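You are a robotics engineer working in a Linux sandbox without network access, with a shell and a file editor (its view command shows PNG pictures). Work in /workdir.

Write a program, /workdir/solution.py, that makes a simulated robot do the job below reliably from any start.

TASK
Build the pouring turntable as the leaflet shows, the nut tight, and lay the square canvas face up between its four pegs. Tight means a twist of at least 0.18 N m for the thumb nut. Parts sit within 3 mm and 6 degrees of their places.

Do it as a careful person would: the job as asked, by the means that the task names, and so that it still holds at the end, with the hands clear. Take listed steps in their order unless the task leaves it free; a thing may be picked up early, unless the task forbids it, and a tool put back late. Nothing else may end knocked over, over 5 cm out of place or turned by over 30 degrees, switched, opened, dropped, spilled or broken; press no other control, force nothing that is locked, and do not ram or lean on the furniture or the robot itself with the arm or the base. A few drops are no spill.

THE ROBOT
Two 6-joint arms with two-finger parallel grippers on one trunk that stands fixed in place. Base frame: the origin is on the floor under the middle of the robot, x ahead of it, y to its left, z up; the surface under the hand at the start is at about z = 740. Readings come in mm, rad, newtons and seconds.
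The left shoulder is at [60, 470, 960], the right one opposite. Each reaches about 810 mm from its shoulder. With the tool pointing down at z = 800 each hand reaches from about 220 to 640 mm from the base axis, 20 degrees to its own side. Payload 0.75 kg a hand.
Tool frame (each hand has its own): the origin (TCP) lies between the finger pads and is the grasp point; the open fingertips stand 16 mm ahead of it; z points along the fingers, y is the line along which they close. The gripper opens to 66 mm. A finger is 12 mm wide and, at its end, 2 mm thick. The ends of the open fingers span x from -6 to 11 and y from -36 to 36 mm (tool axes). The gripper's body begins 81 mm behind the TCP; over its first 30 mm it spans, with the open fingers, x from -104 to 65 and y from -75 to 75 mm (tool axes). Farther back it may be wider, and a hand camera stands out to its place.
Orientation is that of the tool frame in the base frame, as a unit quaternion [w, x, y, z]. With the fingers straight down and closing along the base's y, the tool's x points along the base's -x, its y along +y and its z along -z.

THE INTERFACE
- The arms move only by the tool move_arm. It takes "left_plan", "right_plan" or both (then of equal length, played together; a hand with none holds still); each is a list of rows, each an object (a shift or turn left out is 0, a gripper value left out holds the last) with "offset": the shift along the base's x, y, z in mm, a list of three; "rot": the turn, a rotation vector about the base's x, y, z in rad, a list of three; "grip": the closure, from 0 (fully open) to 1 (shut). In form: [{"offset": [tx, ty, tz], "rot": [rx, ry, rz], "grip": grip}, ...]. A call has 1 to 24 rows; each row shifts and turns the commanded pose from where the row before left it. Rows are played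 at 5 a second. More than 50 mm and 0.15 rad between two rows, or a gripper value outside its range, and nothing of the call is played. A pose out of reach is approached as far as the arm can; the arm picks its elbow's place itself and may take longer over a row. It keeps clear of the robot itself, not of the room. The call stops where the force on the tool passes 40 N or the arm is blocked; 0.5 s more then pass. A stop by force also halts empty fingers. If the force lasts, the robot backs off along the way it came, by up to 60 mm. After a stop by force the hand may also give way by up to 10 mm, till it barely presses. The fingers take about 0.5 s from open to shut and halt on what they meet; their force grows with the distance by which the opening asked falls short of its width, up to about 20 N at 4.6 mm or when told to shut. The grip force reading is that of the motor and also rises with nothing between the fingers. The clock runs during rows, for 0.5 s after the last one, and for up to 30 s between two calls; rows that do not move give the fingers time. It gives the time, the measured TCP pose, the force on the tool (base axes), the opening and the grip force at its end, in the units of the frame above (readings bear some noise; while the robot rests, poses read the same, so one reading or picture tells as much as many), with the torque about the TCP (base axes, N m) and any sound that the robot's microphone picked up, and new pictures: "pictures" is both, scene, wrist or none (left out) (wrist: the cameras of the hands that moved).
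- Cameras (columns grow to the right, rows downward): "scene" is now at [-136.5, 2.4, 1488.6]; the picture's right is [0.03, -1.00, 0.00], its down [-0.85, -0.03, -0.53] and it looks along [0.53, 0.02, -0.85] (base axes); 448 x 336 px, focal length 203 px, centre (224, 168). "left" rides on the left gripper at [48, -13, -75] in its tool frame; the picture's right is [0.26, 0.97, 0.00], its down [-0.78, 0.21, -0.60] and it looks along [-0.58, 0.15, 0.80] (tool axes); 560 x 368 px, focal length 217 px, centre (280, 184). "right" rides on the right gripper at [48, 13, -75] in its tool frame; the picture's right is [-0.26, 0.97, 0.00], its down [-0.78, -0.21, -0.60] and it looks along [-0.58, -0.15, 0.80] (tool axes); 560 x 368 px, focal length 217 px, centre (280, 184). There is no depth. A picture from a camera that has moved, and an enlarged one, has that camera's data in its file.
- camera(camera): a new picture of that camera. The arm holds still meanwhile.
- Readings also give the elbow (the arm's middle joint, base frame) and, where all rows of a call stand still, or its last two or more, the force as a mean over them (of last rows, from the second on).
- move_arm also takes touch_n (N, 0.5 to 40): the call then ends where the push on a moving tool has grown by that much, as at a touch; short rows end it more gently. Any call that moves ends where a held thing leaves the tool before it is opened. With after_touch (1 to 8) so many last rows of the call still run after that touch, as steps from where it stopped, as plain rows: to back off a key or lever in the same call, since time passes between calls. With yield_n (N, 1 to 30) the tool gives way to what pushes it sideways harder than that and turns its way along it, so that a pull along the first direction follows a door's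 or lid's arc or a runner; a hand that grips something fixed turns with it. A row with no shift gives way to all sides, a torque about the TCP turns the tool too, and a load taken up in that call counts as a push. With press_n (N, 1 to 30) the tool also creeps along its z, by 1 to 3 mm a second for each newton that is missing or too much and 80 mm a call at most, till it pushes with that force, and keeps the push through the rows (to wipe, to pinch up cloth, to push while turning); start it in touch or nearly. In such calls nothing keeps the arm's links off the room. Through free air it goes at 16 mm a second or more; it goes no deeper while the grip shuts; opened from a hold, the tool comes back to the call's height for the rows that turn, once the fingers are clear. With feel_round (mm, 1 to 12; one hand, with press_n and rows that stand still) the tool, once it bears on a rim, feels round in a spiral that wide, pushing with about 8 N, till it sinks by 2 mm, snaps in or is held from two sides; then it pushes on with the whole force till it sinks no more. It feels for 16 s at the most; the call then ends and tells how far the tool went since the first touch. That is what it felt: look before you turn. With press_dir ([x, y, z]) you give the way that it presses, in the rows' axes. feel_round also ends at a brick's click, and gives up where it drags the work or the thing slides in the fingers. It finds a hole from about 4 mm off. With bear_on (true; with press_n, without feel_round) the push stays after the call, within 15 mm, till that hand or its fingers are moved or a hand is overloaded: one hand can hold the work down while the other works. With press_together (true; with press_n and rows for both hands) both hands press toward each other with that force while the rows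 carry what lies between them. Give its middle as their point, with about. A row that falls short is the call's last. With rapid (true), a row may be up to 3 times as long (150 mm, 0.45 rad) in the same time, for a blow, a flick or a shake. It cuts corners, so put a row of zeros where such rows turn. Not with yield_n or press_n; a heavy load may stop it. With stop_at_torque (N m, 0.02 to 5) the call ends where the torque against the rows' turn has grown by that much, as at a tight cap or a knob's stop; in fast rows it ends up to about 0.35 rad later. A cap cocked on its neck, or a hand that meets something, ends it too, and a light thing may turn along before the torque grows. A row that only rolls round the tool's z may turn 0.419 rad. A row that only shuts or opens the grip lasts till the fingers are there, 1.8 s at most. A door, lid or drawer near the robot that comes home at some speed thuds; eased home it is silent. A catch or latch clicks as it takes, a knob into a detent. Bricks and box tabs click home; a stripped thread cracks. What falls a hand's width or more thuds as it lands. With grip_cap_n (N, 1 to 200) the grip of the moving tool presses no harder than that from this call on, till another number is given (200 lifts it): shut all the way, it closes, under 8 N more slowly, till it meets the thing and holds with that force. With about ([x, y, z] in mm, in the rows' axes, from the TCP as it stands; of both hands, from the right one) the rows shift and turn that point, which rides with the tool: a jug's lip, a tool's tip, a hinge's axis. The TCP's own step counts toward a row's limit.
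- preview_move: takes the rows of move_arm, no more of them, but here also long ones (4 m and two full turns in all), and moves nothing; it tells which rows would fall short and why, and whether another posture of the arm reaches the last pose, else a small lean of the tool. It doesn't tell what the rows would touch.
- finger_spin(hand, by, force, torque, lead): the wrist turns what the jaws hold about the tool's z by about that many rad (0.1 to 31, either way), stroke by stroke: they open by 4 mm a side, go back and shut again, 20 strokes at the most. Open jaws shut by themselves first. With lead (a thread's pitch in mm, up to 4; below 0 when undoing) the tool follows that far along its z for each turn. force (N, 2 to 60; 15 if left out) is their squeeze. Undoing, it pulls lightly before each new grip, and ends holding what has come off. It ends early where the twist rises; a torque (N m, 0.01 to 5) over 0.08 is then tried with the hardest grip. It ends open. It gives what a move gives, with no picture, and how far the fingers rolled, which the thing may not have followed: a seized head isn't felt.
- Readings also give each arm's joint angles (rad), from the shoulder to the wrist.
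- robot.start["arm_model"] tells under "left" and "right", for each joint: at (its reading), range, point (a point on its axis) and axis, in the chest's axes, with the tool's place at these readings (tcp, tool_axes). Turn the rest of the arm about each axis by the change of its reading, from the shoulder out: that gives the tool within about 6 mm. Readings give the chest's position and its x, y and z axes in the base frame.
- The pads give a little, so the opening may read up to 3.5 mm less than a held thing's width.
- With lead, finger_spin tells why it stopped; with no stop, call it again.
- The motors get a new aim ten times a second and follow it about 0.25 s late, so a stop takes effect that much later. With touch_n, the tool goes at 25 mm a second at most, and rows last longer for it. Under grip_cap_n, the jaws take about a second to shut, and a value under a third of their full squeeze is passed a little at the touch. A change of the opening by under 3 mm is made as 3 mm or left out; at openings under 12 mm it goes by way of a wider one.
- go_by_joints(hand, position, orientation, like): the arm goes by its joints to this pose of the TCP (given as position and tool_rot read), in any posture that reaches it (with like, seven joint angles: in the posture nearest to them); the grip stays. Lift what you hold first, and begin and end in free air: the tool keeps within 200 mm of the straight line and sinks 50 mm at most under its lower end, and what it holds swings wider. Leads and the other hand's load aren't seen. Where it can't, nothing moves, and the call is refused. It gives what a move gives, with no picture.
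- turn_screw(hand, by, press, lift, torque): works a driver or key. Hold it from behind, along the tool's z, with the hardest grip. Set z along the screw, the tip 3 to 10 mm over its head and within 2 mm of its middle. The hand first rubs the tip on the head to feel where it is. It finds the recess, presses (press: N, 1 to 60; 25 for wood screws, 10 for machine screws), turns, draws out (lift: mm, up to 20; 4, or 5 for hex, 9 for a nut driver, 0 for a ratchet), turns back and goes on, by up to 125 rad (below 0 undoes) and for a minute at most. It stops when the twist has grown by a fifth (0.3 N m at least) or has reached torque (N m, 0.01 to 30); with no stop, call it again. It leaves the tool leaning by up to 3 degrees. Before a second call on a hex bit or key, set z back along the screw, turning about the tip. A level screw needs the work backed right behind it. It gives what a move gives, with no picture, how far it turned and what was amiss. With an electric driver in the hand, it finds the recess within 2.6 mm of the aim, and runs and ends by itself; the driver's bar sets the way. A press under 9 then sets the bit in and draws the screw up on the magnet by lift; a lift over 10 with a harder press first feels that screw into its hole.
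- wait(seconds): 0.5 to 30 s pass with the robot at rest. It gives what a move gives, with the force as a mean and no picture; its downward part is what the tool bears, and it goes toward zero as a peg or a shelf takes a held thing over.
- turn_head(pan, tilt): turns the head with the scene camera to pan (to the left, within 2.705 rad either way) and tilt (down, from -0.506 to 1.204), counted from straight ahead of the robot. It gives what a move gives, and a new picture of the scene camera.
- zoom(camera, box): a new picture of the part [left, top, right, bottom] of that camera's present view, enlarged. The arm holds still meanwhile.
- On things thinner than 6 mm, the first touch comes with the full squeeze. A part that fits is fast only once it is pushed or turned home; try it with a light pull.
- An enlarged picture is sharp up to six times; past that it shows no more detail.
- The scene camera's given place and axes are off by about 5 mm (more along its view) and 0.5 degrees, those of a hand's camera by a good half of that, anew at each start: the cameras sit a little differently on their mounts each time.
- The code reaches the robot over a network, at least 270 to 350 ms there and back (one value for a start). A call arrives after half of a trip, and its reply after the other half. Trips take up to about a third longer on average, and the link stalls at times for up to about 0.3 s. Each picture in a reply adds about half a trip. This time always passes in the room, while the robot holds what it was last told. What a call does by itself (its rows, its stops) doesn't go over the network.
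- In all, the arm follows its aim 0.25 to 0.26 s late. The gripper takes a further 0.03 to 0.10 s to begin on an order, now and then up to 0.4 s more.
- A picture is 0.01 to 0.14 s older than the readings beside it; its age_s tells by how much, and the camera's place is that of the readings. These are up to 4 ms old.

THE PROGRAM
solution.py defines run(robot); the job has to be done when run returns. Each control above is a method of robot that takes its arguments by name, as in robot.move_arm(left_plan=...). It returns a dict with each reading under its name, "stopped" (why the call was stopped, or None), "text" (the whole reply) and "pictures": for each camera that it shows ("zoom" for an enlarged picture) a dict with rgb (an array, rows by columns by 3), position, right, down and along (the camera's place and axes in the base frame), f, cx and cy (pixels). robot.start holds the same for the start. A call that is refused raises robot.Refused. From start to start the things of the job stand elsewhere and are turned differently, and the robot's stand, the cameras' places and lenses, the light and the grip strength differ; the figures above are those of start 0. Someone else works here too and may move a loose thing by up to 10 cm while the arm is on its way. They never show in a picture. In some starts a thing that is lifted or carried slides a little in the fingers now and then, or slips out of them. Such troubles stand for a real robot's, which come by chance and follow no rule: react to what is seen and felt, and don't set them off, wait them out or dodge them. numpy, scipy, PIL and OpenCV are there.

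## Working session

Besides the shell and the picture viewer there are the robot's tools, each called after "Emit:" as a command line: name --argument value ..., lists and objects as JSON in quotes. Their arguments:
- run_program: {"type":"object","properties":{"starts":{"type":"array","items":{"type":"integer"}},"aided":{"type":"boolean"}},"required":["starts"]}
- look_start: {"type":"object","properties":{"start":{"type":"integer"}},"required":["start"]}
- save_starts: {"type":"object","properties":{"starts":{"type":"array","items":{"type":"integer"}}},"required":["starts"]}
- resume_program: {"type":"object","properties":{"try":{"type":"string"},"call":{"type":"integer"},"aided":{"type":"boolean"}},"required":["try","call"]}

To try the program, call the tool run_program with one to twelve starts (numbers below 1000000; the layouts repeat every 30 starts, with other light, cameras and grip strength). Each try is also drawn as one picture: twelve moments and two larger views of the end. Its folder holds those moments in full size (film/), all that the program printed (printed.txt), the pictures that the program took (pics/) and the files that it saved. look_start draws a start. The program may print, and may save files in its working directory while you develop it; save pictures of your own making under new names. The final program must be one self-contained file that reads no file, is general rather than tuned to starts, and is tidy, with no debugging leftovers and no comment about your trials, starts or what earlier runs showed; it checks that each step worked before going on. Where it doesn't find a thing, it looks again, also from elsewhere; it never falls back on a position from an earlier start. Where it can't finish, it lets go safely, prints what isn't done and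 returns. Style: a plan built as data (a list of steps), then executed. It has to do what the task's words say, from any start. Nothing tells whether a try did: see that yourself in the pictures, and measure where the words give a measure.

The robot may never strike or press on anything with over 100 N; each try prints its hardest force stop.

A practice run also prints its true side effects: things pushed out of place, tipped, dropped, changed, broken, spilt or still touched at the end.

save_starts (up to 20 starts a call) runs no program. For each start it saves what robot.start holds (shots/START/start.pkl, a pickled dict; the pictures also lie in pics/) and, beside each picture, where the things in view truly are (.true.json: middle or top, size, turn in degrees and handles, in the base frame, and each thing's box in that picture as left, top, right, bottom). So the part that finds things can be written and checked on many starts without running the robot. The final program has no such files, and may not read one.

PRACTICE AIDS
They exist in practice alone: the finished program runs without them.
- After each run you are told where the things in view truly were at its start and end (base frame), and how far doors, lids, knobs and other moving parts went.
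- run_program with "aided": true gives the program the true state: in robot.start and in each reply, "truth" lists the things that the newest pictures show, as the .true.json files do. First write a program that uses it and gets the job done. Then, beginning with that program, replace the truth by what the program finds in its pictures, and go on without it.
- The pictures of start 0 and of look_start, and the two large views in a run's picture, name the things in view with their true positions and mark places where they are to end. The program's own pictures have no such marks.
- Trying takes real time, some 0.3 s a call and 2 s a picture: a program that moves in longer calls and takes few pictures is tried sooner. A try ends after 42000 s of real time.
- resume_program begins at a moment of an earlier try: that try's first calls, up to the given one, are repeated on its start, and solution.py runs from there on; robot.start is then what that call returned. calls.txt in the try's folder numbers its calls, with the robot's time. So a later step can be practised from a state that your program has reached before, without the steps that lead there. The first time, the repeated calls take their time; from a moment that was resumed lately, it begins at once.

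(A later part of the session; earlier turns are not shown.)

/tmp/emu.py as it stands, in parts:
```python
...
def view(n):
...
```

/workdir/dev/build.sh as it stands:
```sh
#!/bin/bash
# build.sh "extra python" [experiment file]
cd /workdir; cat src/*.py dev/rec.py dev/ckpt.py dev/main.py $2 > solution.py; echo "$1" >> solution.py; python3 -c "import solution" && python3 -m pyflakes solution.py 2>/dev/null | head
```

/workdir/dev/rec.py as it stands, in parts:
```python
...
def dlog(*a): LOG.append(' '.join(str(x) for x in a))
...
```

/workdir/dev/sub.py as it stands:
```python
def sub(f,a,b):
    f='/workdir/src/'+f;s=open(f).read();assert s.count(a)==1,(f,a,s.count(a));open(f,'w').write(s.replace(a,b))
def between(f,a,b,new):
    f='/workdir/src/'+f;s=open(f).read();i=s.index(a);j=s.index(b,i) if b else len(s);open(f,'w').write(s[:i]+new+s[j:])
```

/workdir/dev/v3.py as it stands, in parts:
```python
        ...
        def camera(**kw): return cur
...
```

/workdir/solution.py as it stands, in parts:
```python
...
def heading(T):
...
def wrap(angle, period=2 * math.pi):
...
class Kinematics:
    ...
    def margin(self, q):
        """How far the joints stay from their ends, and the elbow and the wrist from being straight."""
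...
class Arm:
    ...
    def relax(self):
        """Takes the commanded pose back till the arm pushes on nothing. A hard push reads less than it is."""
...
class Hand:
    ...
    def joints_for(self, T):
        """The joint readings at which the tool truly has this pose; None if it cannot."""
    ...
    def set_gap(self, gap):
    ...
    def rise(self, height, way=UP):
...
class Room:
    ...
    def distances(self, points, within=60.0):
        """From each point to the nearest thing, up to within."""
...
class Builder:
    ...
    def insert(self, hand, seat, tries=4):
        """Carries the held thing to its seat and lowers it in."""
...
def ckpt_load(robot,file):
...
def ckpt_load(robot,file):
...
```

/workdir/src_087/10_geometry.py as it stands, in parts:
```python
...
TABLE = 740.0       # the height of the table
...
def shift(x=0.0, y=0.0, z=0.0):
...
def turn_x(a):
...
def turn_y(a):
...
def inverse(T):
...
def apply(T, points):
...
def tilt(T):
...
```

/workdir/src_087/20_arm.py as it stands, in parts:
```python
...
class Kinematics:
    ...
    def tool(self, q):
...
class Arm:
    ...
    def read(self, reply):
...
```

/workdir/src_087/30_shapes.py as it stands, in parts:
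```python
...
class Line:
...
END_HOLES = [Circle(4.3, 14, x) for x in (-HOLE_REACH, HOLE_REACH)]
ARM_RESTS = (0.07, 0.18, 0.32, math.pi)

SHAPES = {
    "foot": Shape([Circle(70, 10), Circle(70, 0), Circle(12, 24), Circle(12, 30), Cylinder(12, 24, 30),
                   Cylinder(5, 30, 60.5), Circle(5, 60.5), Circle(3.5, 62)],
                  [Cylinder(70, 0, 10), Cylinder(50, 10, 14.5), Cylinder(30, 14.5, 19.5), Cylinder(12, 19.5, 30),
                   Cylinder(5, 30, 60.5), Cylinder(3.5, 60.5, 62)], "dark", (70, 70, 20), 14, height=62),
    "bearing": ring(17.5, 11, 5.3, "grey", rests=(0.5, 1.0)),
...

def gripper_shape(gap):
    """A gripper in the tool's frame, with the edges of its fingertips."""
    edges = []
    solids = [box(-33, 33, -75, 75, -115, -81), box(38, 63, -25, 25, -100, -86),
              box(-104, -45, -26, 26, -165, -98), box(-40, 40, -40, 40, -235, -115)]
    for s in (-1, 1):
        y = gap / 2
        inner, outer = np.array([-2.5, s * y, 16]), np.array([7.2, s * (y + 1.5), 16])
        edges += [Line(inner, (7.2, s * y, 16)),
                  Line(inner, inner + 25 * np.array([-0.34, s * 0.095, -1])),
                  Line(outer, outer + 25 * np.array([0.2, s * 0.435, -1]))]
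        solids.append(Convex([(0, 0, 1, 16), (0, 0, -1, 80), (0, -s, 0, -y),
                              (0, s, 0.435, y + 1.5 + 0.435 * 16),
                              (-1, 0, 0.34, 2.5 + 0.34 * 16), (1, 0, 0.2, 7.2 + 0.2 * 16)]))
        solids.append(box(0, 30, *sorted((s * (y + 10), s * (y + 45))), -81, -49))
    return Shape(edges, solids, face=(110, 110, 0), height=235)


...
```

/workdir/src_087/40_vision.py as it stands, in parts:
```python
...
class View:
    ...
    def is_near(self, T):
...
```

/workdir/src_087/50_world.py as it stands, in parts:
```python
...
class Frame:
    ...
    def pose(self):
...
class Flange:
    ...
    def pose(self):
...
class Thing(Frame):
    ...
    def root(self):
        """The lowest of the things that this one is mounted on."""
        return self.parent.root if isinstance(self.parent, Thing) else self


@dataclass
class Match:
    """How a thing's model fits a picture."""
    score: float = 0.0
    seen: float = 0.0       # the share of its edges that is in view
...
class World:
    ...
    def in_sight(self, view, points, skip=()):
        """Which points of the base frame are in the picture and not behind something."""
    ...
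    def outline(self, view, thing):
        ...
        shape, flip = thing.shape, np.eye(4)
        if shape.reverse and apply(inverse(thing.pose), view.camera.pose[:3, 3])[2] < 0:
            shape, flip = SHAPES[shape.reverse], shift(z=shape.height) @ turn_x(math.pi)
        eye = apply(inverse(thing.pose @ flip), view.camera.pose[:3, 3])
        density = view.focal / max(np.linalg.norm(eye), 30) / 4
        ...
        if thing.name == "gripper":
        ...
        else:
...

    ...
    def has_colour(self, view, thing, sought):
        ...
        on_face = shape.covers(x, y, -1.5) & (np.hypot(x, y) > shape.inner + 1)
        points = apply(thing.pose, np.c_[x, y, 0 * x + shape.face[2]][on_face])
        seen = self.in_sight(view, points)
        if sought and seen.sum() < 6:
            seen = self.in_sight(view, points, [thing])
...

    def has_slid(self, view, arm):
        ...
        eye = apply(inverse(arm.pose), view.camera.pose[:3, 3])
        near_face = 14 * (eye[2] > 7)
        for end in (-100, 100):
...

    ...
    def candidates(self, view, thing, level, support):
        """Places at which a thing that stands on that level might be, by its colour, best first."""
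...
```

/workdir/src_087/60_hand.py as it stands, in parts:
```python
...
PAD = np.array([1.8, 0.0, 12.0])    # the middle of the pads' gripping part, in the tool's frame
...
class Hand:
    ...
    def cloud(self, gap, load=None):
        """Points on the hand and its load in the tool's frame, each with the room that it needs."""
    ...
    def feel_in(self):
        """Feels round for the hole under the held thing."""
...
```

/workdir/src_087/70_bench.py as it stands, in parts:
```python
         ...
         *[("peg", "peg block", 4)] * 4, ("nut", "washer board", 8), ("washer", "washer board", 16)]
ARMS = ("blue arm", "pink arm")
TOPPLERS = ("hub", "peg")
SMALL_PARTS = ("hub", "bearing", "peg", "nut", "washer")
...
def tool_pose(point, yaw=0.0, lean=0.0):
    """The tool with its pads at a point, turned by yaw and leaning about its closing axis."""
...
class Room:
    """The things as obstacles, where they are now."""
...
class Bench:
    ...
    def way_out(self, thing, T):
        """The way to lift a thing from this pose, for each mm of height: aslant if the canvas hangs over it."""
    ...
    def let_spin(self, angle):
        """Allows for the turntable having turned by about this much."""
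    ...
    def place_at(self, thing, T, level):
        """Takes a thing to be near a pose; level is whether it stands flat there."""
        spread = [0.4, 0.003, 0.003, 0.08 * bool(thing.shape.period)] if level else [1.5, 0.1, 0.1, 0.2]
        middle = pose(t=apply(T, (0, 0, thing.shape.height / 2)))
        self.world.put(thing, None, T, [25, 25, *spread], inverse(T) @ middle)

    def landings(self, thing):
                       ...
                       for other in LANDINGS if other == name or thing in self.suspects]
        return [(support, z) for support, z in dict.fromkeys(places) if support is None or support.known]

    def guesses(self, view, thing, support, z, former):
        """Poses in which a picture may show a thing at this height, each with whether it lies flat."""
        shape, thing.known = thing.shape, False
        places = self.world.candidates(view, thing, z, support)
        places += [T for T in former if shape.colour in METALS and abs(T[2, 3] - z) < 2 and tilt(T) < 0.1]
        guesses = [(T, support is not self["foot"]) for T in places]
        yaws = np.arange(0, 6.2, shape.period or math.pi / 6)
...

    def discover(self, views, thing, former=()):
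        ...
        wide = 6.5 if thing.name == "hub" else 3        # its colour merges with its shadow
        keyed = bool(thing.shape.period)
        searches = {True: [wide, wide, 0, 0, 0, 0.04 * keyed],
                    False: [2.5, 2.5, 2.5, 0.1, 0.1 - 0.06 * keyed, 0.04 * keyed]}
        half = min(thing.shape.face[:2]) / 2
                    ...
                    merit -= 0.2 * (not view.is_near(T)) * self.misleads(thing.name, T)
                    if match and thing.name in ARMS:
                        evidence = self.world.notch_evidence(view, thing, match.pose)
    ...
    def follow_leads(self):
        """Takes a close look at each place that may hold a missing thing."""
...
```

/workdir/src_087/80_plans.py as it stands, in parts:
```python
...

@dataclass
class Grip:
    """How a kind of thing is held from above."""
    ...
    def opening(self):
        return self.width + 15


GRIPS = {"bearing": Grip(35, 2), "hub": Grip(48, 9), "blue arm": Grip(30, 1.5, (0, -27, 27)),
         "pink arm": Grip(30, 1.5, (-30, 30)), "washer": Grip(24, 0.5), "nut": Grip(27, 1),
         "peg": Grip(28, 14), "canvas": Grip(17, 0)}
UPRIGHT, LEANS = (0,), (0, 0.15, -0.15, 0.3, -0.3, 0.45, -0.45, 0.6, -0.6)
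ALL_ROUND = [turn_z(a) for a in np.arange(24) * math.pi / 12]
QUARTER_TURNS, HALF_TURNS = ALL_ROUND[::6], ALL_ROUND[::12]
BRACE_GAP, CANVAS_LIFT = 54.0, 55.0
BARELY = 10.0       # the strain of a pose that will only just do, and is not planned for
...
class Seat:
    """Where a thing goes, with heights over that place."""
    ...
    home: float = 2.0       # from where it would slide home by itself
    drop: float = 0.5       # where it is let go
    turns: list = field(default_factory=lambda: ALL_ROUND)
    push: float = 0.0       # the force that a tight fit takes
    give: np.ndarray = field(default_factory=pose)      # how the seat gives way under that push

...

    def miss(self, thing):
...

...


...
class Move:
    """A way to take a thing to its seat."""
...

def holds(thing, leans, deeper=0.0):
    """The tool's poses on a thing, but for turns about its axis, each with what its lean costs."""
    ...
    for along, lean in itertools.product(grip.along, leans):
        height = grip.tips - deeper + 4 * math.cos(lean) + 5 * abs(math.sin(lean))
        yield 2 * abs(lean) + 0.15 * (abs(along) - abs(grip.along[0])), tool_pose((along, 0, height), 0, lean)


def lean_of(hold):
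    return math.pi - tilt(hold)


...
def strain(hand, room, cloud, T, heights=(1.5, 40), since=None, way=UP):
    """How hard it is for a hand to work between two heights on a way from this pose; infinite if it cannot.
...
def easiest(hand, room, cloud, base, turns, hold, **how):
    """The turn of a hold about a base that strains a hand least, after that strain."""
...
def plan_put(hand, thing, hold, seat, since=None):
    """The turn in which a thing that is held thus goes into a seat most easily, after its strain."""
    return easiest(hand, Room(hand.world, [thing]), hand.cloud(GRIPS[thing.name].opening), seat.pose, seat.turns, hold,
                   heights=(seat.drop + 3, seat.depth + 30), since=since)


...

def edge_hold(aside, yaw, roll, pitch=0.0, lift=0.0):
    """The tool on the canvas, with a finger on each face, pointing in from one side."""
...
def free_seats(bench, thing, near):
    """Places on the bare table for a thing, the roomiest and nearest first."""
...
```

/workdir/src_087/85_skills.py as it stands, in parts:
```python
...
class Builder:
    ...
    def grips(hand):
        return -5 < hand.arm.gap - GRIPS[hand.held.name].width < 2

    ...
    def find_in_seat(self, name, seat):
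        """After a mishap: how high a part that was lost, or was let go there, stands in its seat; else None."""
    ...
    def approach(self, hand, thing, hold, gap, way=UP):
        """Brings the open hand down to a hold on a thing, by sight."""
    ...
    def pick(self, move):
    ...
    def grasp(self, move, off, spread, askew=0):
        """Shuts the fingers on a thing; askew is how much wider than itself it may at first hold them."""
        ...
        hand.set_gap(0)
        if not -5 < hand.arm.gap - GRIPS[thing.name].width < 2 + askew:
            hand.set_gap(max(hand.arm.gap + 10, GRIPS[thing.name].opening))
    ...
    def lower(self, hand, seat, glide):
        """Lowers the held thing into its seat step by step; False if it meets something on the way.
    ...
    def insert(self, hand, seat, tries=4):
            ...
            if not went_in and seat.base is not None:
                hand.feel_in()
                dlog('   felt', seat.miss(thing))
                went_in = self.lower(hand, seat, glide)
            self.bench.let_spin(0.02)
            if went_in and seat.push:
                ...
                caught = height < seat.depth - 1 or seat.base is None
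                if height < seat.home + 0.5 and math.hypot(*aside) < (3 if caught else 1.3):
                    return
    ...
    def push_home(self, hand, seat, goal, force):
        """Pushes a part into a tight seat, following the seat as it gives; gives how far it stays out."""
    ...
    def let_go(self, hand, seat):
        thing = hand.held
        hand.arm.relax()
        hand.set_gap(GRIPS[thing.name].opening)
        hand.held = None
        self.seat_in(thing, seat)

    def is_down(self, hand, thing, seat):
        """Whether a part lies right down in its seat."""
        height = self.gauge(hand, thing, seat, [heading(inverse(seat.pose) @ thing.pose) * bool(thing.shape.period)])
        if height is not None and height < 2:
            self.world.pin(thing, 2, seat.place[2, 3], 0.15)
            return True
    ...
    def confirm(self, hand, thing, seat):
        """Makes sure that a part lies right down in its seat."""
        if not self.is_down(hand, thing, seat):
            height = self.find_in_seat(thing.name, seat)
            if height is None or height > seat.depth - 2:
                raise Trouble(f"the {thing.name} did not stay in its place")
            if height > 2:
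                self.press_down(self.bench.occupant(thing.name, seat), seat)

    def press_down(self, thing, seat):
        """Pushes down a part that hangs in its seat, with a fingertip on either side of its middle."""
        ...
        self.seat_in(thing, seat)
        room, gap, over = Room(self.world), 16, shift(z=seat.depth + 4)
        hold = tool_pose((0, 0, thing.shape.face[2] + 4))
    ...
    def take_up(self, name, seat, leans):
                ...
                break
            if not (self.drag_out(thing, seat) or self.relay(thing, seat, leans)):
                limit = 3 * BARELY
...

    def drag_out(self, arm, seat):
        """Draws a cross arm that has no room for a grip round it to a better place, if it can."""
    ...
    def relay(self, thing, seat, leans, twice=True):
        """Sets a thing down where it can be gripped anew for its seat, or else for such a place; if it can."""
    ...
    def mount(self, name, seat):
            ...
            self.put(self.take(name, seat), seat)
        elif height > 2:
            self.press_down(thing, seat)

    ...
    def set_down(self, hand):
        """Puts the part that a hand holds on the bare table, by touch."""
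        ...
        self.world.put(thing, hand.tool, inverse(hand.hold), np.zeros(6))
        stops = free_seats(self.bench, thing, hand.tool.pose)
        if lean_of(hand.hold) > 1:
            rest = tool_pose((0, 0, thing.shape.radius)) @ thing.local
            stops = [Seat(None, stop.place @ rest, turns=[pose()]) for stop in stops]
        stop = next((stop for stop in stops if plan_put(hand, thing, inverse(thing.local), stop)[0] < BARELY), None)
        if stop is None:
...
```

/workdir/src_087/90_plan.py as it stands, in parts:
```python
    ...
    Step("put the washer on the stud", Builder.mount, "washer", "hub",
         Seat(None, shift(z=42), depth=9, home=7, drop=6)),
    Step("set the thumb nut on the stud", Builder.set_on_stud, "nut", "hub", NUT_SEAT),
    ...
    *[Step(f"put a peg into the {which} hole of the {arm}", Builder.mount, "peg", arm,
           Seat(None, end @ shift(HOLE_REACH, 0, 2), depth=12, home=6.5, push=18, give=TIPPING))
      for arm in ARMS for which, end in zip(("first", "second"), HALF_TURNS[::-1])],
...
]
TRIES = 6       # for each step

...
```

```bash
cd /workdir && python3 - <<'E'
exec(open('/workdir/dev/sub.py').read())
P,S,B,W,H='80_plans.py','85_skills.py','70_bench.py','50_world.py','30_shapes.py'
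# --- washer leeway, peg slack, leaning press-down
sub(P,'''    drop: float = 0.5       # where it is let go
''','''    drop: float = 0.5       # where it is let go
    leeway: float = 0.0     # how far above home it may be let go, well centred, if it gets no lower
    slack: float = 2.0      # from where it is pressed down again
''')
sub(P,'''def holds(thing, leans, deeper=0.0):''','''def hold_at(along, tips, lean):
    """The tool on a thing, with the lowest corner of the fingertips at the height tips."""
    return tool_pose((along, 0, tips + 4 * math.cos(lean) + 5 * abs(math.sin(lean))), 0, lean)


def holds(thing, leans, deeper=0.0):''')
sub(P,'''        height = grip.tips - deeper + 4 * math.cos(lean) + 5 * abs(math.sin(lean))
        yield 2 * abs(lean) + 0.15 * (abs(along) - abs(grip.along[0])), tool_pose((along, 0, height), 0, lean)
''','''        yield 2 * abs(lean) + 0.15 * (abs(along) - abs(grip.along[0])), hold_at(along, grip.tips - deeper, lean)
''')
sub(P,'''def lean_of(hold):''','''def held_width(thing, hold):
    return thing.shape.height if abs(hold[2, 1]) > 0.7 else GRIPS[thing.name].width


def lean_of(hold):''')
sub(P,'''def edge_hold(aside''','''def plan_rescue(bench, arm):
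    """The way to lift a cross arm that stands on its edge or leans on things, by any side; None if there is none."""
    room, way, moves = Room(bench.world), bench.way_out(arm, arm.pose), []
    for hand, side, along, lean in itertools.product(bench.hands, range(4), (0, 28, -28, 42, -42, 56, -56), LEANS[::3]):
        hold = shift(z=7) @ turn_x(side * math.pi / 2) @ hold_at(along, -1 if side % 2 else -5.5, lean)
        for turn in HALF_TURNS if along or side % 2 == 0 else ():
            turned = hold @ pose(t=PAD) @ turn @ pose(t=-PAD)
            if (slant := lean_of(arm.pose @ turned)) < 0.9:
                cost = strain(hand, room, hand.cloud(GRIPS[arm.name].opening), arm.pose @ turned, way=way)
                moves.append(Move(cost + abs(along) / 20 + 2 * slant, hand, arm, turned, way))
    return min((move for move in moves if move.cost < 2 * BARELY), key=lambda move: move.cost, default=None)


def resting_pose(thing, hold):
    """The pose over the table in which a thing that is held thus is let go; a cross arm then falls flat."""
    if thing.name in ARMS:
        roll = min((0, math.pi, 0.95, -0.95), key=lambda roll: lean_of(turn_x(roll) @ hold) + 0.4 * abs(math.sin(roll)))
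        return shift(z=15 * abs(math.sin(roll)) + 7 * abs(math.cos(roll))) @ turn_x(roll) @ shift(z=-7)
    return tool_pose((0, 0, thing.shape.radius)) @ inverse(hold) if lean_of(hold) > 1 else pose()


def plan_press(bench, thing, seat):
    """The hand that presses a part down in its seat, and its hold there."""
    room, plans = Room(bench.world), []
    for hand, lean in itertools.product(bench.hands, LEANS):
        hold = hold_at(0, thing.shape.face[2], lean)
        cost, turn = easiest(hand, room, hand.cloud(PRESS_GAP), seat.pose @ shift(z=seat.depth + 4), ALL_ROUND, hold)
        plans.append((cost + 4 * abs(lean), hand, turn @ hold))
    return min(plans, key=lambda plan: plan[0])[1:]


def edge_hold(aside''')
sub(P,'BRACE_GAP, CANVAS_LIFT = 54.0, 55.0','BRACE_GAP, PRESS_GAP, CANVAS_LIFT = 54.0, 16.0, 55.0')
between(S,'''        room, gap, over = Room(self.world), 16''','''        else:
            hand.feel_in()
            self.bench.let_spin(0.05)''','''        hand, hold = plan_press(self.bench, thing, seat)
        self.approach(hand, seat.base, seat.place @ shift(z=seat.depth + 4) @ hold, PRESS_GAP)
        if seat.push:
            self.push_home(hand, seat, seat.pose @ hold, 1.3 * seat.push)
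''')
sub(S,'''    def is_down(self, hand, thing, seat):''','''    def is_down(self, hand, thing, seat, slack=2.0):''')
sub(S,'''        if height is not None and height < 2:
            self.world.pin''','''        if height is not None and height < slack:
            self.world.pin''')
sub(S,'''        if not self.is_down(hand, thing, seat):
            height = self.find_in_seat(thing.name, seat)''','''        if not self.is_down(hand, thing, seat, seat.slack):
            height = self.find_in_seat(thing.name, seat)''')
sub(S,'''            if height > 2:
                self.press_down(self.bench''','''            if height > seat.slack:
                self.press_down(self.bench''')
sub(S,'''        elif height > 2:
            self.press_down(thing, seat)''','''        elif height > seat.slack:
            self.press_down(thing, seat)''')
sub(S,'''                dlog('   felt', seat.miss(thing))
                went_in = self.lower(hand, seat, glide)
''','''                dlog('   felt', seat.miss(thing))
                went_in = self.lower(hand, seat, glide) or seat.miss(thing)[2] < seat.home + seat.leeway
''')
sub(S,"if height < seat.home + 0.5 and","if height < seat.home + seat.leeway + 0.5 and")
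sub('90_plan.py',"depth=9, home=7, drop=6)","depth=9, home=7, drop=6, leeway=3)")
sub('90_plan.py',"home=6.5, push=18","home=6.5, slack=1.4, push=18")
sub('90_plan.py',"TRIES = 6 ","TRIES = 8 ")
# --- cross arms that lie rolled
sub(S,"return -5 < hand.arm.gap - GRIPS[hand.held.name].width < 2","return -5 < hand.arm.gap - held_width(hand.held, hand.hold) < 2")
sub(S,"if not -5 < hand.arm.gap - GRIPS[thing.name].width < 2 + askew:","if not -5 < hand.arm.gap - held_width(thing, move.hold) < 2 + askew:")
sub(S,"if not (self.drag_out(thing, seat) or self.relay(thing, seat, leans)):","if not (self.lay_flat(thing) or self.drag_out(thing, seat) or self.relay(thing, seat, leans)):")
sub(S,'''    def drag_out(self, arm, seat):''','''    def lay_flat(self, arm):
        """Lays a cross arm that stands on its edge or leans on things flat on the bare table, if it can."""
        move = arm.name in ARMS and math.sin(tilt(arm.pose)) > 0.05 and plan_rescue(self.bench, arm)
        if move:
            dlog('rescue', move.hand.side, round(move.cost, 2), move.hold[:3, 3], move.hold[:3, 2])
            self.pick(move)
            self.set_down(move.hand)
            self.bench.follow_leads()
        return bool(move)

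    def drag_out(self, arm, seat):''')
between(S,'''        stops = free_seats(self.bench, thing, hand.tool.pose)
''','''        stop = next((stop for stop in stops if plan_put''','''        stops, rest = free_seats(self.bench, thing, hand.tool.pose), resting_pose(thing, hand.hold)
        if tilt(rest) > 0.1:
            stops = [Seat(None, stop.place @ turn @ rest, turns=[pose()]) for stop in stops for turn in HALF_TURNS]
''')
sub(H,'''def gripper_shape(gap):''','''SHAPES["rolled arm"] = replace(SHAPES["blue arm"], edges=SHAPES["blue arm"].edges + [
    edge for x, z in ((-100, 0), (-15.6, 6.7), (15.6, 6.7), (100, 0))
    for edge in (Line((x, -15, 14), (x, -15, z)), Line((x, -15, z), (x, 15, z)), Line((x, 15, z), (x, 15, 14)))])


def gripper_shape(gap):''')
sub(H,'''ARM_RESTS = (0.07''','''ARMS = ("blue arm", "pink arm")
ARM_RESTS = (0.07''')
sub(B,'''ARMS = ("blue arm", "pink arm")
''','')
sub(W,'''        return self.parent.root if isinstance(self.parent, Thing) else self
''','''        return self.parent.root if isinstance(self.parent, Thing) else self

    @property
    def is_rolled(self):
        """Whether this is a cross arm with one of its long edges up."""
        return self.name in ARMS and abs(self.pose[2, 1]) > 0.45
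''')
sub(W,'''        if shape.reverse and apply(inverse(thing.pose), view.camera.pose[:3, 3])[2] < 0:
            shape, flip = SHAPES[shape.reverse], shift(z=shape.height) @ turn_x(math.pi)
''','''        over = shift(z=shape.height) @ turn_x(math.pi)
        if thing.is_rolled:
            shape, flip = SHAPES["rolled arm"], over if thing.name == "pink arm" else flip
        elif shape.reverse and apply(inverse(thing.pose), view.camera.pose[:3, 3])[2] < 0:
            shape, flip = SHAPES[shape.reverse], over
''')
sub(W,'''        points = apply(thing.pose, np.c_[x, y, 0 * x + shape.face[2]][on_face])
        seen = self.in_sight(view, points)
''','''        points = apply(thing.pose, np.c_[x, y, 0 * x + (shape.middle if thing.is_rolled else shape.face[2])][on_face])
        seen = self.in_sight(view, points, [thing] * thing.is_rolled)
''')
sub(W,"near_face = 14 * (eye[2] > 7)","near_face = 7 if arm.is_rolled else 14 * (eye[2] > 7)")
sub(B,'''        return [(support, z) for support, z in dict.fromkeys(places)''','''        elif thing.name in ARMS and thing in self.suspects:
            places += [(None, TABLE + rise) for rise in (8, 18, 29, 41, 54)]
        return [(support, z) for support, z in dict.fromkeys(places)''')
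sub(B,'''    def guesses(self, view, thing, support, z, former):''','''    def propped_guesses(self, view, arm, z):
        """Poses in which a close picture may show a cross arm on its edge or on other things, at this height."""
        slope = math.asin((z - TABLE - 4) / 100)
        return [(T @ shift(z=9) @ turn_y(pitch) @ turn_x(roll) @ shift(z=-7), False)
                for T in self.world.candidates(view, arm, z - 2, None)[:1] if view.is_near(T)
                for pitch in ((0, slope, -slope) if slope > 0.1 else (0,)) for roll in np.arange(8) * math.pi / 4]

    def guesses(self, view, thing, support, z, former):''')
sub(B,'''        shape, thing.known = thing.shape, False
''','''        shape, thing.known = thing.shape, False
        if thing.name in ARMS and z > TABLE:
            return self.propped_guesses(view, thing, z)
''')
sub(B,"if level else [1.5, 0.1, 0.1, 0.2]","if level else [1.5 + 3 * (thing.name in ARMS), 0.1, 0.1, 0.2]") if False else None
sub(B,'''        spread = [0.4, 0.003, 0.003, 0.08 * bool(thing.shape.period)] if level else [1.5, 0.1, 0.1, 0.2]
''','''        keyed = bool(thing.shape.period)
        spread = [0.4, 0.003, 0.003, 0.08 * keyed] if level else [1.5 + 3 * keyed, 0.1, 0.1, 0.2]
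''')
sub(B,"if match and thing.name in ARMS:","if match and thing.name in ARMS and not thing.is_rolled:")
E
cat dev/replay.py | head -60; cat dev/off.py | head -40
```

```text
"""exact replay: M=load(run) gives the module dict of that run's solution; play(M,run,upto) runs it till call upto."""
import sys,pickle,glob,os,numpy as np
from PIL import Image
class Stop(BaseException): pass
class Replay:
    class Refused(Exception): pass
    def __init__(s,run,upto=10**9):
        s.dir=os.path.abspath(f'/workdir/runs/{run}');s.log=pickle.load(open(s.dir+'/log.pkl','rb'));s.i=0;s.upto=upto;s.start=s.log[0][2]
    def pic(s,i):
        k=sum(len(r.get('pictures') or ()) for _,_,r in s.log[1:i])
        f=sorted((f for f in glob.glob(f'{s.dir}/pics/*.png') if '/000_' not in f),key=lambda f:int(f.split('/')[-1].split('_')[0]))
        return np.array(Image.open(f[k]).convert('RGB'))
    def __getattr__(s,name):
        def f(**kw):
            s.i+=1
            if s.i>s.upto or s.i>=len(s.log): raise Stop
            n,k,r=s.log[s.i];assert n==name,(s.i,n,name)
            r=dict(r);r['pictures']={c:dict(p,rgb=s.pic(s.i)) for c,p in r.get('pictures',{}).items()}
            return r
        return f
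def load(run):
    M={'__name__':'sol'};import types;m=types.ModuleType('sol');sys.modules['sol']=m;M=m.__dict__
    exec(open(f'/workdir/runs/{run}/solution.py').read(),M);M['OVERLAY']=False;M['Rec'].save=lambda s:None
    init=M['Builder'].__init__
    def keep(s,*a): init(s,*a);M['B']=s
    M['Builder'].__init__=keep
    return M
def play(M,run,upto=10**9):
    try: M['run'](Replay(run,upto))
    except Stop: pass
    return M['B']
"""off.py run... : the present code on the first scene pictures of earlier runs"""
exec(open('/workdir/dev/replay.py').read())
import importlib,time
sys.path.insert(0,'/workdir');import solution as S
S.OVERLAY=False
for run in sys.argv[1:]:
    S.LOG.clear();r=S.Rec(Replay(run,4));B=S.Builder(r);B.bench.park=lambda h:None;t=time.time()
    R=r._r;R.i=next(i for i,(n,_,_) in enumerate(R.log) if n=='turn_head')-1;R.upto=R.i+4
    try: B.find_parts()
    except (Stop,AssertionError): pass
    print(run,'%.0fs'%(time.time()-t),'missing',[t.name for t in B.bench.missing()])
    for a,b in zip(S.LOG,S.LOG[1:]):
        if 'discover hub' in b or 'discover nut' in b or 'discover washer [' in b or 'discover peg [' in b and '744.]' not in b or 'discover peg None' in b: print('  ',a.strip() if 'merit' in a else '',b[10:170])
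```

```bash
cd /workdir && python3 - <<'E'
exec(open('/workdir/dev/sub.py').read())
sub('80_plans.py','''    for hand, side, along, lean in itertools.product(bench.hands, range(4), (0, 28, -28, 42, -42, 56, -56), LEANS[::3]):
''','''    for hand, side, along, lean in itertools.product(bench.hands, range(4), (0, 28, -28, 42, -42, 56, -56), (0, 0.3, -0.3)):
''')
E
dev/build.sh "RESUME=('087_start128',166);UPTO=6"
```

```text
(no output)
```

Emit:
resume_program --try "087_start128" --call 166 --aided true

```text
start 128: the program ran to its end; ended at 339 s after 2 calls; force stops 0; side effects: none; picture: runs/088_start128/film.png
truly, at the start (base frame, mm): spindle foot middle [341.0, 27.0, 771.0], turned -83.0 degrees; thrust bearing middle [379.0, 200.0, 745.0], turned 112.0 degrees; turntable hub middle [272.0, 154.0, 765.0], turned -102.0 degrees; blue cross arm middle [271.0, -212.0, 747.0], turned -89.0 degrees; steel washer middle [492.0, -113.0, 757.0], turned -107.0 degrees; canvas peg middle [332.0, -110.0, 763.0], turned -87.0 degrees; canvas peg middle [334.0, -165.0, 763.0], turned -87.0 degrees; canvas peg middle [337.0, -219.0, 763.0], turned -87.0 degrees; canvas peg middle [321.0, -337.0, 759.0], turned 17.0 degrees; square blank canvas middle [390.0, 304.0, 788.0], turned -65.0 degrees; thumb nut middle [453.0, -157.0, 753.0], turned -174.0 degrees; peg block middle [336.0, -192.0, 748.0], turned -87.0 degrees; washer board middle [483.0, -142.0, 748.0], turned -107.0 degrees; canvas stand block middle [390.0, 304.0, 760.0], turned -65.0 degrees; leaflet middle [701.0, 172.0, 873.0], turned -83.0 degrees
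truly, at the end (base frame, mm): spindle foot middle [341.0, 27.0, 771.0], turned -83.0 degrees; thrust bearing middle [341.0, 27.0, 775.0], turned -130.0 degrees; turntable hub middle [341.0, 27.0, 806.0], turned -101.0 degrees; blue cross arm middle [282.0, -143.0, 769.0], turned -48.0 degrees; pink cross arm middle [195.0, -181.0, 747.0], turned -90.0 degrees; steel washer middle [492.0, -113.0, 757.0], turned -107.0 degrees; canvas peg middle [332.0, -110.0, 763.0], turned -87.0 degrees; canvas peg middle [335.0, -164.0, 763.0], turned -89.0 degrees; canvas peg middle [336.0, -220.0, 763.0], turned -88.0 degrees; canvas peg middle [321.0, -337.0, 759.0], turned 17.0 degrees; square blank canvas middle [390.0, 304.0, 788.0], turned -65.0 degrees; thumb nut middle [453.0, -157.0, 753.0], turned -174.0 degrees; peg block middle [336.0, -192.0, 748.0], turned -87.0 degrees; washer board middle [483.0, -142.0, 748.0], turned -107.0 degrees; canvas stand block middle [390.0, 304.0, 760.0], turned -65.0 degrees
CRASH TypeError("can't multiply sequence by non-int of type 'numpy.bool'")
cpu 1
```

```bash
cd /workdir && python3 - <<'E'
exec(open('/workdir/dev/sub.py').read())
sub('50_world.py','return self.name in ARMS and abs(self.pose[2, 1]) > 0.45','return self.name in ARMS and bool(abs(self.pose[2, 1]) > 0.45)')
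E
dev/build.sh "RESUME=('087_start128',166);UPTO=6"
```

```text
(no output)
```

Emit:
resume_program --try "087_start128" --call 166 --aided true

```text
start 128: the program ran to its end; ended at 512 s after 50 calls; force stops 0; side effects: none; picture: runs/089_start128/film.png
truly, at the start (base frame, mm): spindle foot middle [341.0, 27.0, 771.0], turned -83.0 degrees; thrust bearing middle [379.0, 200.0, 745.0], turned 112.0 degrees; turntable hub middle [272.0, 154.0, 765.0], turned -102.0 degrees; blue cross arm middle [271.0, -212.0, 747.0], turned -89.0 degrees; steel washer middle [492.0, -113.0, 757.0], turned -107.0 degrees; canvas peg middle [332.0, -110.0, 763.0], turned -87.0 degrees; canvas peg middle [334.0, -165.0, 763.0], turned -87.0 degrees; canvas peg middle [337.0, -219.0, 763.0], turned -87.0 degrees; canvas peg middle [321.0, -337.0, 759.0], turned 17.0 degrees; square blank canvas middle [390.0, 304.0, 788.0], turned -65.0 degrees; thumb nut middle [453.0, -157.0, 753.0], turned -174.0 degrees; peg block middle [336.0, -192.0, 748.0], turned -87.0 degrees; washer board middle [483.0, -142.0, 748.0], turned -107.0 degrees; canvas stand block middle [390.0, 304.0, 760.0], turned -65.0 degrees; leaflet middle [701.0, 172.0, 873.0], turned -83.0 degrees
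truly, at the end (base frame, mm): spindle foot middle [341.0, 27.0, 771.0], turned -83.0 degrees; turntable hub middle [341.0, 27.0, 806.0], turned -101.0 degrees; blue cross arm middle [282.0, -143.0, 769.0], turned -48.0 degrees; steel washer middle [492.0, -113.0, 757.0], turned -107.0 degrees; canvas peg middle [332.0, -110.0, 763.0], turned -87.0 degrees; canvas peg middle [335.0, -164.0, 763.0], turned -89.0 degrees; canvas peg middle [336.0, -220.0, 763.0], turned -88.0 degrees; canvas peg middle [321.0, -337.0, 759.0], turned 17.0 degrees; square blank canvas middle [390.0, 304.0, 788.0], turned -65.0 degrees; thumb nut middle [453.0, -157.0, 753.0], turned -174.0 degrees; canvas stand block middle [390.0, 304.0, 760.0], turned -65.0 degrees; peg block middle [336.0, -192.0, 748.0], turned -87.0 degrees; washer board middle [483.0, -142.0, 748.0], turned -107.0 degrees
Trying to put the blue arm on the stud: the blue arm cannot be brought to its place.
Trying to put the blue arm on the stud: the blue arm cannot be brought to its place.
Trying to put the blue arm on the stud: the blue arm cannot be brought to its place.
Trying to put the blue arm on the stud: the blue arm cannot be brought to its place.
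Trying to put the blue arm on the stud: the blue arm cannot be brought to its place.
Trying to put the blue arm on the stud: the blue arm cannot be brought to its place.
Trying to put the blue arm on the stud: the blue arm cannot be brought to its place.
Trying to put the blue arm on the stud: the blue arm cannot be brought to its place.
Not done: put the blue arm on the stud; put the pink arm across it
cpu 125
```

```bash
cd /workdir && grep -v "slid" runs/089_start128/log.txt | head -30 | cut -c1-260; ls runs/089_start128/ | head -30
```

```text
== put the blue arm on the stud blue arm
#2 pic1 right: foot 0.73/1.1(-0.1,-6.7,0.5), peg! 0.27/0.9
  merit 0.75 tilt 134
  discover blue arm [ 284. -146.  774.] (-0.9,-6.3,-0.2) (0, 0):0.51 (0, 1):0.25 (8, 0):0.36 (8, 1):0.37! (8, 2):0.43 (8, 4):0.40 (8, 3):0.52! (18, 0):0.58 (18, 1):0.61 (18, 2):0.45 (18, 3):0.75 (18, 4):0.60
!! TROUBLE the blue arm cannot be brought to its place
== recover
#11 pic6 scene: foot 0.79/0.5(0.0,-6.7,0.5)
#11 pic6 scene: foot 0.78/0.8(0.1,-6.7,0.5)
#11 pic6 scene: foot 0.72/0.4(0.1,-6.7,0.5)
== put the blue arm on the stud blue arm
!! TROUBLE the blue arm cannot be brought to its place
== recover
#17 pic10 scene: foot 0.80/0.6(0.1,-6.7,0.5)
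#17 pic10 scene: foot 0.78/0.8(0.2,-6.8,0.5)
#17 pic10 scene: foot 0.72/0.4(0.2,-6.8,0.5)
== put the blue arm on the stud blue arm
!! TROUBLE the blue arm cannot be brought to its place
== recover
#23 pic14 scene: foot 0.79/0.5(0.2,-6.8,0.5)
#23 pic14 scene: foot 0.78/0.7(0.3,-6.8,0.5)
#23 pic14 scene: foot 0.72/0.4(0.3,-6.8,0.5)
== put the blue arm on the stud blue arm
!! TROUBLE the blue arm cannot be brought to its place
== recover
#29 pic18 scene: foot 0.80/0.5(0.3,-6.9,0.5)
#29 pic18 scene: foot 0.78/0.7(0.3,-6.9,0.5)
#29 pic18 scene: foot 0.72/0.3(0.3,-6.9,0.5)
== put the blue arm on the stud blue arm
!! TROUBLE the blue arm cannot be brought to its place
== recover
calls.txt
film
film.png
log.pkl
log.txt
ov001.jpg
ov006.jpg
ov010.jpg
ov014.jpg
ov018.jpg
ov022.jpg
ov026.jpg
ov030.jpg
pics
printed.txt
solution.py
state_166_4.pkl
state_177_4.pkl
state_183_4.pkl
state_189_4.pkl
state_195_4.pkl
state_201_4.pkl
state_208_4.pkl
state_214_4.pkl
```

```bash
cd /workdir && cat > dev/n5.py <<'E'
import sys,pickle,time,glob
sys.path.insert(0,'/workdir');import solution as S
from solution import *
class R: start=None
B=S.ckpt_load(R,sys.argv[1]);b=B.bench
for t in b.stock: print(t.name,t.known,t.pose[:3,3].round(),round(heading(t.pose),2),'tilt %.2f'%tilt(t.pose),t.parent.name if t.parent else None)
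arm=b[sys.argv[2]];print(arm.pose.round(2))
room=Room(b.world)
for hand, side, along, lean in itertools.product(b.hands, range(4), (0, 28, -28, 42, -42, 56, -56), (0, 0.3, -0.3)):
    hold = shift(z=7) @ turn_x(side * math.pi / 2) @ hold_at(along, -1 if side % 2 else -5.5, lean)
    for turn in HALF_TURNS:
        T=arm.pose@hold@pose(t=PAD) @ turn @ pose(t=-PAD)
        if lean_of(T)<0.9:
            q=hand.joints_for(T)
            if q is None: continue
            pts,m=hand.cloud(45);true=apply(T,pts)
            worst=min([(float((Room(b.world,[o for o in b.world.things if o is not t]).distances(true)-m).min()),t.name) for t in b.world.things if t.known and not t.makes_way]+[((true[:,2]-TABLE-m).min(),'table')])
            print(hand.side,side,along,lean,'slant %.2f'%lean_of(T),'margin %.2f'%hand.kinematics.margin(q),'strain %.1f'%strain(hand,room,hand.cloud(45),T),'%.1f %s'%worst)
E
python3 dev/n5.py runs/089_start128/state_177_4.pkl "blue arm" | head -120
```

```text
canvas True [392. 298. 780.] 0.44 tilt 0.00 None
foot True [341.  20. 740.] -0.0 tilt 0.00 None
leaflet True [609. 152. 740.] 0.13 tilt 0.00 None
blue arm True [ 284. -146.  774.] 2.3 tilt 2.49 None
pink arm True [ 195. -187.  740.] 1.57 tilt 0.00 None
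peg block True [ 335. -199.  740.] 1.62 tilt 0.00 None
washer board True [ 483. -149.  740.] 1.26 tilt 0.00 None
hub True [341.  20. 781.] 0.0 tilt 0.00 foot
bearing True [341.  20. 770.] 0.0 tilt 0.00 foot
peg True [ 335. -171.  744.] 0.0 tilt 0.00 None
peg True [ 317. -223.  782.] 2.1 tilt 2.23 None
peg True [ 332. -117.  744.] 0.0 tilt 0.00 None
peg True [ 320. -344.  740.] -0.0 tilt 0.00 None
nut True [ 453. -165.  748.] 0.0 tilt 0.00 None
washer True [ 493. -121.  756.] 0.0 tilt 0.00 None
[[  -0.66    0.66   -0.36  283.73]
 [   0.73    0.47   -0.49 -145.97]
 [  -0.15   -0.58   -0.8   774.33]
 [   0.      0.      0.      1.  ]]
left 2 0 0.3 slant 0.77 margin 0.25 strain inf -1.7 peg
left 2 0 0.3 slant 0.77 margin 0.24 strain inf -5.0 peg
left 2 28 0 slant 0.65 margin 0.10 strain inf -2.7 hub
left 2 28 0 slant 0.65 margin 0.14 strain inf -0.9 hub
left 2 28 0.3 slant 0.77 margin 0.29 strain inf -5.0 hub
left 2 28 0.3 slant 0.77 margin 0.29 strain inf -5.5 hub
left 2 -28 0.3 slant 0.77 margin 0.16 strain inf -6.4 peg
left 2 -28 0.3 slant 0.77 margin 0.15 strain inf -5.6 peg
left 2 42 0 slant 0.65 margin 0.14 strain inf -6.0 hub
left 2 42 0 slant 0.65 margin 0.20 strain inf -5.4 hub
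left 2 42 0.3 slant 0.77 margin 0.26 strain inf -12.8 deck
left 2 42 0.3 slant 0.77 margin 0.26 strain inf -8.2 hub
left 2 -42 0.3 slant 0.77 margin 0.10 strain inf -8.9 peg
left 2 -42 0.3 slant 0.77 margin 0.09 strain inf -7.5 peg
left 2 56 0 slant 0.65 margin 0.19 strain inf -6.9 hub
left 2 56 0 slant 0.65 margin 0.24 strain inf -7.4 hub
left 2 56 0.3 slant 0.77 margin 0.24 strain inf -22.1 deck
left 2 56 0.3 slant 0.77 margin 0.24 strain inf -5.3 hub
left 2 -56 0.3 slant 0.77 margin 0.02 strain inf -7.3 peg
right 2 0 0 slant 0.65 margin 0.31 strain inf -3.7 peg
right 2 0 0 slant 0.65 margin 0.31 strain inf -4.7 peg
right 2 0 0.3 slant 0.77 margin 0.23 strain inf -1.7 peg
right 2 0 0.3 slant 0.77 margin 0.24 strain inf -5.0 peg
right 2 0 -0.3 slant 0.63 margin 0.37 strain inf -4.3 peg
right 2 0 -0.3 slant 0.63 margin 0.37 strain inf -4.3 peg
right 2 28 0 slant 0.65 margin 0.28 strain inf -2.7 hub
right 2 28 0 slant 0.65 margin 0.28 strain inf -0.9 hub
right 2 28 0.3 slant 0.77 margin 0.19 strain inf -5.0 hub
right 2 28 0.3 slant 0.77 margin 0.19 strain inf -5.5 hub
right 2 28 -0.3 slant 0.63 margin 0.34 strain inf -1.5 peg
right 2 28 -0.3 slant 0.63 margin 0.35 strain inf -6.3 peg
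right 2 -28 0 slant 0.65 margin 0.34 strain inf -5.0 peg
right 2 -28 0 slant 0.65 margin 0.34 strain inf -4.2 peg
right 2 -28 0.3 slant 0.77 margin 0.27 strain inf -6.4 peg
right 2 -28 0.3 slant 0.77 margin 0.28 strain inf -5.6 peg
right 2 -28 -0.3 slant 0.63 margin 0.38 strain inf -4.4 peg
right 2 -28 -0.3 slant 0.63 margin 0.38 strain inf -5.4 peg
right 2 42 0 slant 0.65 margin 0.26 strain inf -6.0 hub
right 2 42 0 slant 0.65 margin 0.26 strain inf -5.4 hub
right 2 42 0.3 slant 0.77 margin 0.16 strain inf -12.8 deck
right 2 42 0.3 slant 0.77 margin 0.17 strain inf -8.2 hub
right 2 42 -0.3 slant 0.63 margin 0.33 strain inf 2.9 table
right 2 42 -0.3 slant 0.63 margin 0.33 strain inf -0.2 peg
right 2 -42 0 slant 0.65 margin 0.35 strain inf -7.6 peg
right 2 -42 0 slant 0.65 margin 0.35 strain inf -7.6 peg
right 2 -42 0.3 slant 0.77 margin 0.29 strain inf -8.9 peg
right 2 -42 0.3 slant 0.77 margin 0.29 strain inf -7.5 peg
right 2 -42 -0.3 slant 0.63 margin 0.39 strain inf -7.7 peg
right 2 -42 -0.3 slant 0.63 margin 0.39 strain inf -7.7 peg
right 2 56 0 slant 0.65 margin 0.24 strain inf -6.9 hub
right 2 56 0 slant 0.65 margin 0.24 strain inf -7.4 hub
right 2 56 0.3 slant 0.77 margin 0.14 strain inf -22.1 deck
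right 2 56 0.3 slant 0.77 margin 0.14 strain inf -5.3 hub
right 2 56 -0.3 slant 0.63 margin 0.32 strain inf 0.8 table
right 2 56 -0.3 slant 0.63 margin 0.32 strain inf 0.9 table
right 2 -56 0 slant 0.65 margin 0.36 strain inf -7.4 peg
right 2 -56 0 slant 0.65 margin 0.36 strain inf -7.4 peg
right 2 -56 0.3 slant 0.77 margin 0.31 strain inf -7.3 peg
right 2 -56 0.3 slant 0.77 margin 0.31 strain inf -7.2 peg
right 2 -56 -0.3 slant 0.63 margin 0.39 strain inf -7.4 peg
right 2 -56 -0.3 slant 0.63 margin 0.39 strain inf -7.4 peg
```

```bash
cd /workdir && python3 - <<'E'
exec(open('/workdir/dev/sub.py').read())
P,S='80_plans.py','85_skills.py'
between(P,'def plan_rescue','def plan_press','''def rolled(angle):
    """A turn about a cross arm's long axis."""
    return shift(z=7) @ turn_x(angle) @ shift(z=-7)


def plan_rescue(bench, arm):
    """How to get the fingers round a cross arm that stands on its edge or leans on things; None if there is no room."""
    room, upmost = Room(bench.world), math.atan2(-arm.pose[2, 1], arm.pose[2, 2])
    best, way_out = Move(2 * BARELY, None, None, None), bench.way_out(arm, arm.pose)
    for hand, along, slant, lean, turn in itertools.product(bench.hands, (28, -28, 42, -42, 56, -56),
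                                                            (0, 0.3, -0.3, 0.6, -0.6), (0, 0.3, -0.3), HALF_TURNS):
        hold = rolled(upmost + slant) @ shift(along) @ turn @ hold_at(0, 3, lean)
        cost = abs(along) / 14 + abs(slant) + abs(lean) + 3 * abs(wrap(upmost + slant, math.pi / 2))
        axis = (arm.pose @ hold)[:3, 2]
        for way in (way_out, axis / axis[2]) if cost < best.cost else ():
            move = Move(cost + strain(hand, room, hand.cloud(GRIPS[arm.name].opening), arm.pose @ hold, way=way),
                        hand, arm, hold, way)
            best = min(best, move, key=lambda one: one.cost)
    return best if best.hand else None


def resting_pose(thing, hold):
    """The pose over the table in which a thing that is held thus is let go; a cross arm then falls flat."""
    if thing.name in ARMS:
        roll = min((0, math.pi, 0.95, -0.95), key=lambda roll: lean_of(turn_x(roll) @ hold) + 0.4 * abs(math.sin(roll)))
        return shift(z=15 * abs(math.sin(roll)) + 7 * abs(math.cos(roll)) - 7) @ rolled(roll)
    return tool_pose((0, 0, thing.shape.radius)) @ inverse(hold) if lean_of(hold) > 1 else pose()


''')
between(S,'    def lay_flat','    def drag_out','''    def lay_flat(self, arm):
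        """Lays a cross arm that stands on its edge or leans on things flat on the bare table, if it can."""
        move = arm.name in ARMS and math.sin(tilt(arm.pose)) > 0.05 and plan_rescue(self.bench, arm)
        if not move:
            return False
        hand, hold = move.hand, move.hold
        dlog('rescue', hand.side, round(move.cost, 2), hold[:3, 3], (arm.pose @ hold)[:3, 2], move.way)
        self.approach(hand, arm, hold, GRIPS[arm.name].opening, move.way)
        hand.set_gap(0)     # it rolls till the fingers lie on its faces or on its edges
        roll = wrap(math.pi / 2 * (hand.arm.gap < 21) - math.atan2(hold[2, 1], hold[1, 1]), math.pi)
        dlog('   rolled', hand.arm.gap, roll)
        self.grasp(replace(move, hold=rolled(roll) @ hold), pose(), np.zeros(6), askew=3)
        hand.rise(45, move.way)
        self.set_down(hand)
        self.bench.follow_leads()
        return True

''')
sub(S,'''        hand.arm.relax()
        hand.set_gap(GRIPS[thing.name].opening)
        hand.held = None
''','''        hand.arm.relax()
        hand.set_gap(held_width(thing, hand.hold) + PLAY_IN_GRIP)
        hand.held = None
''')
sub(P,'''        return self.width + 15
''','''        return self.width + PLAY_IN_GRIP
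''')
sub(P,'''@dataclass
class Grip:''','''PLAY_IN_GRIP = 15.0     # how much wider than a thing the fingers open


@dataclass
class Grip:''')
sub(P,'''    return easiest(hand, Room(hand.world, [thing]), hand.cloud(GRIPS[thing.name].opening), seat.pose, seat.turns, hold,
                   heights=(seat.drop + 3, seat.depth + 30), since=since)''','''    room, cloud = Room(hand.world, [thing]), hand.cloud(held_width(thing, hold) + PLAY_IN_GRIP)
    return easiest(hand, room, cloud, seat.pose, seat.turns, hold, heights=(seat.drop + 3, seat.depth + 30), since=since)''')
sub('70_bench.py','T @ shift(z=9) @ turn_y(pitch) @ turn_x(roll) @ shift(z=-7)','T @ shift(z=9) @ turn_y(pitch) @ turn_x(roll) @ shift(z=-7)')
E
dev/build.sh "RESUME=('087_start128',166);UPTO=6"; cat > dev/n5.py <<'E'
import sys,pickle,time,glob
sys.path.insert(0,'/workdir');import solution as S
from solution import *
class R: start=None
B=S.ckpt_load(R,sys.argv[1]);b=B.bench
arm=b[sys.argv[2]];print(arm.pose.round(2));t=time.time()
m=plan_rescue(b,arm);print(time.time()-t,m and (m.cost,m.hand.side,m.hold[:3,3],(arm.pose@m.hold)[:3,2],m.way))
E
python3 dev/n5.py runs/089_start128/state_177_4.pkl "blue arm"
```

```text
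[[  -0.66    0.66   -0.36  283.73]
 [   0.73    0.47   -0.49 -145.97]
 [  -0.15   -0.58   -0.8   774.33]
 [   0.      0.      0.      1.  ]]
0.31342458724975586 (np.float64(3.355449732251723), 'right', array([29.8 , -3.92, -4.34]), array([-0.12, -0.31, -0.94]), array([0.13, 0.32, 1.  ]))
```

Emit:
resume_program --try "087_start128" --call 166 --aided true

```text
start 128: the program ran to its end; ended at 793 s after 186 calls; force stops 1, the hardest at 44 N; side effects: none; picture: runs/090_start128/film.png
truly, at the start (base frame, mm): spindle foot middle [341.0, 27.0, 771.0], turned -83.0 degrees; thrust bearing middle [379.0, 200.0, 745.0], turned 112.0 degrees; turntable hub middle [272.0, 154.0, 765.0], turned -102.0 degrees; blue cross arm middle [271.0, -212.0, 747.0], turned -89.0 degrees; steel washer middle [492.0, -113.0, 757.0], turned -107.0 degrees; canvas peg middle [332.0, -110.0, 763.0], turned -87.0 degrees; canvas peg middle [334.0, -165.0, 763.0], turned -87.0 degrees; canvas peg middle [337.0, -219.0, 763.0], turned -87.0 degrees; canvas peg middle [321.0, -337.0, 759.0], turned 17.0 degrees; square blank canvas middle [390.0, 304.0, 788.0], turned -65.0 degrees; thumb nut middle [453.0, -157.0, 753.0], turned -174.0 degrees; peg block middle [336.0, -192.0, 748.0], turned -87.0 degrees; washer board middle [483.0, -142.0, 748.0], turned -107.0 degrees; canvas stand block middle [390.0, 304.0, 760.0], turned -65.0 degrees; leaflet middle [701.0, 172.0, 873.0], turned -83.0 degrees
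truly, at the end (base frame, mm): spindle foot middle [341.0, 27.0, 771.0], turned -83.0 degrees; thrust bearing middle [341.0, 27.0, 775.0], turned -130.0 degrees; turntable hub middle [341.0, 27.0, 806.0], turned -101.0 degrees; blue cross arm middle [367.0, 379.0, 747.0], turned 0.0 degrees; pink cross arm middle [195.0, -181.0, 747.0], turned -90.0 degrees; steel washer middle [492.0, -113.0, 757.0], turned -107.0 degrees; canvas peg middle [332.0, -110.0, 763.0], turned -87.0 degrees; canvas peg middle [335.0, -164.0, 763.0], turned -89.0 degrees; canvas peg middle [336.0, -220.0, 763.0], turned -88.0 degrees; canvas peg middle [321.0, -337.0, 759.0], turned 17.0 degrees; square blank canvas middle [390.0, 304.0, 788.0], turned -65.0 degrees; thumb nut middle [453.0, -157.0, 753.0], turned -174.0 degrees; canvas stand block middle [390.0, 304.0, 760.0], turned -65.0 degrees; peg block middle [336.0, -192.0, 748.0], turned -87.0 degrees; washer board middle [483.0, -142.0, 748.0], turned -107.0 degrees
Trying to put the blue arm on the stud: no free way for the right hand.
Trying to put the blue arm on the stud: the left hand was stopped: stopped in row 4 (left hand): the held thing left the tool; the commanded pose is now the measured one.
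Trying to put the blue arm on the stud: the blue arm is not between the fingers.
Trying to put the blue arm on the stud: the blue arm is not between the fingers.
Trying to put the blue arm on the stud: the blue arm cannot be brought to its place.
Trying to put the blue arm on the stud: the blue arm cannot be brought to its place.
Trying to put the blue arm on the stud: the blue arm cannot be brought to its place.
Trying to put the blue arm on the stud: the blue arm cannot be brought to its place.
Not done: put the blue arm on the stud; put the pink arm across it
cpu 172
```

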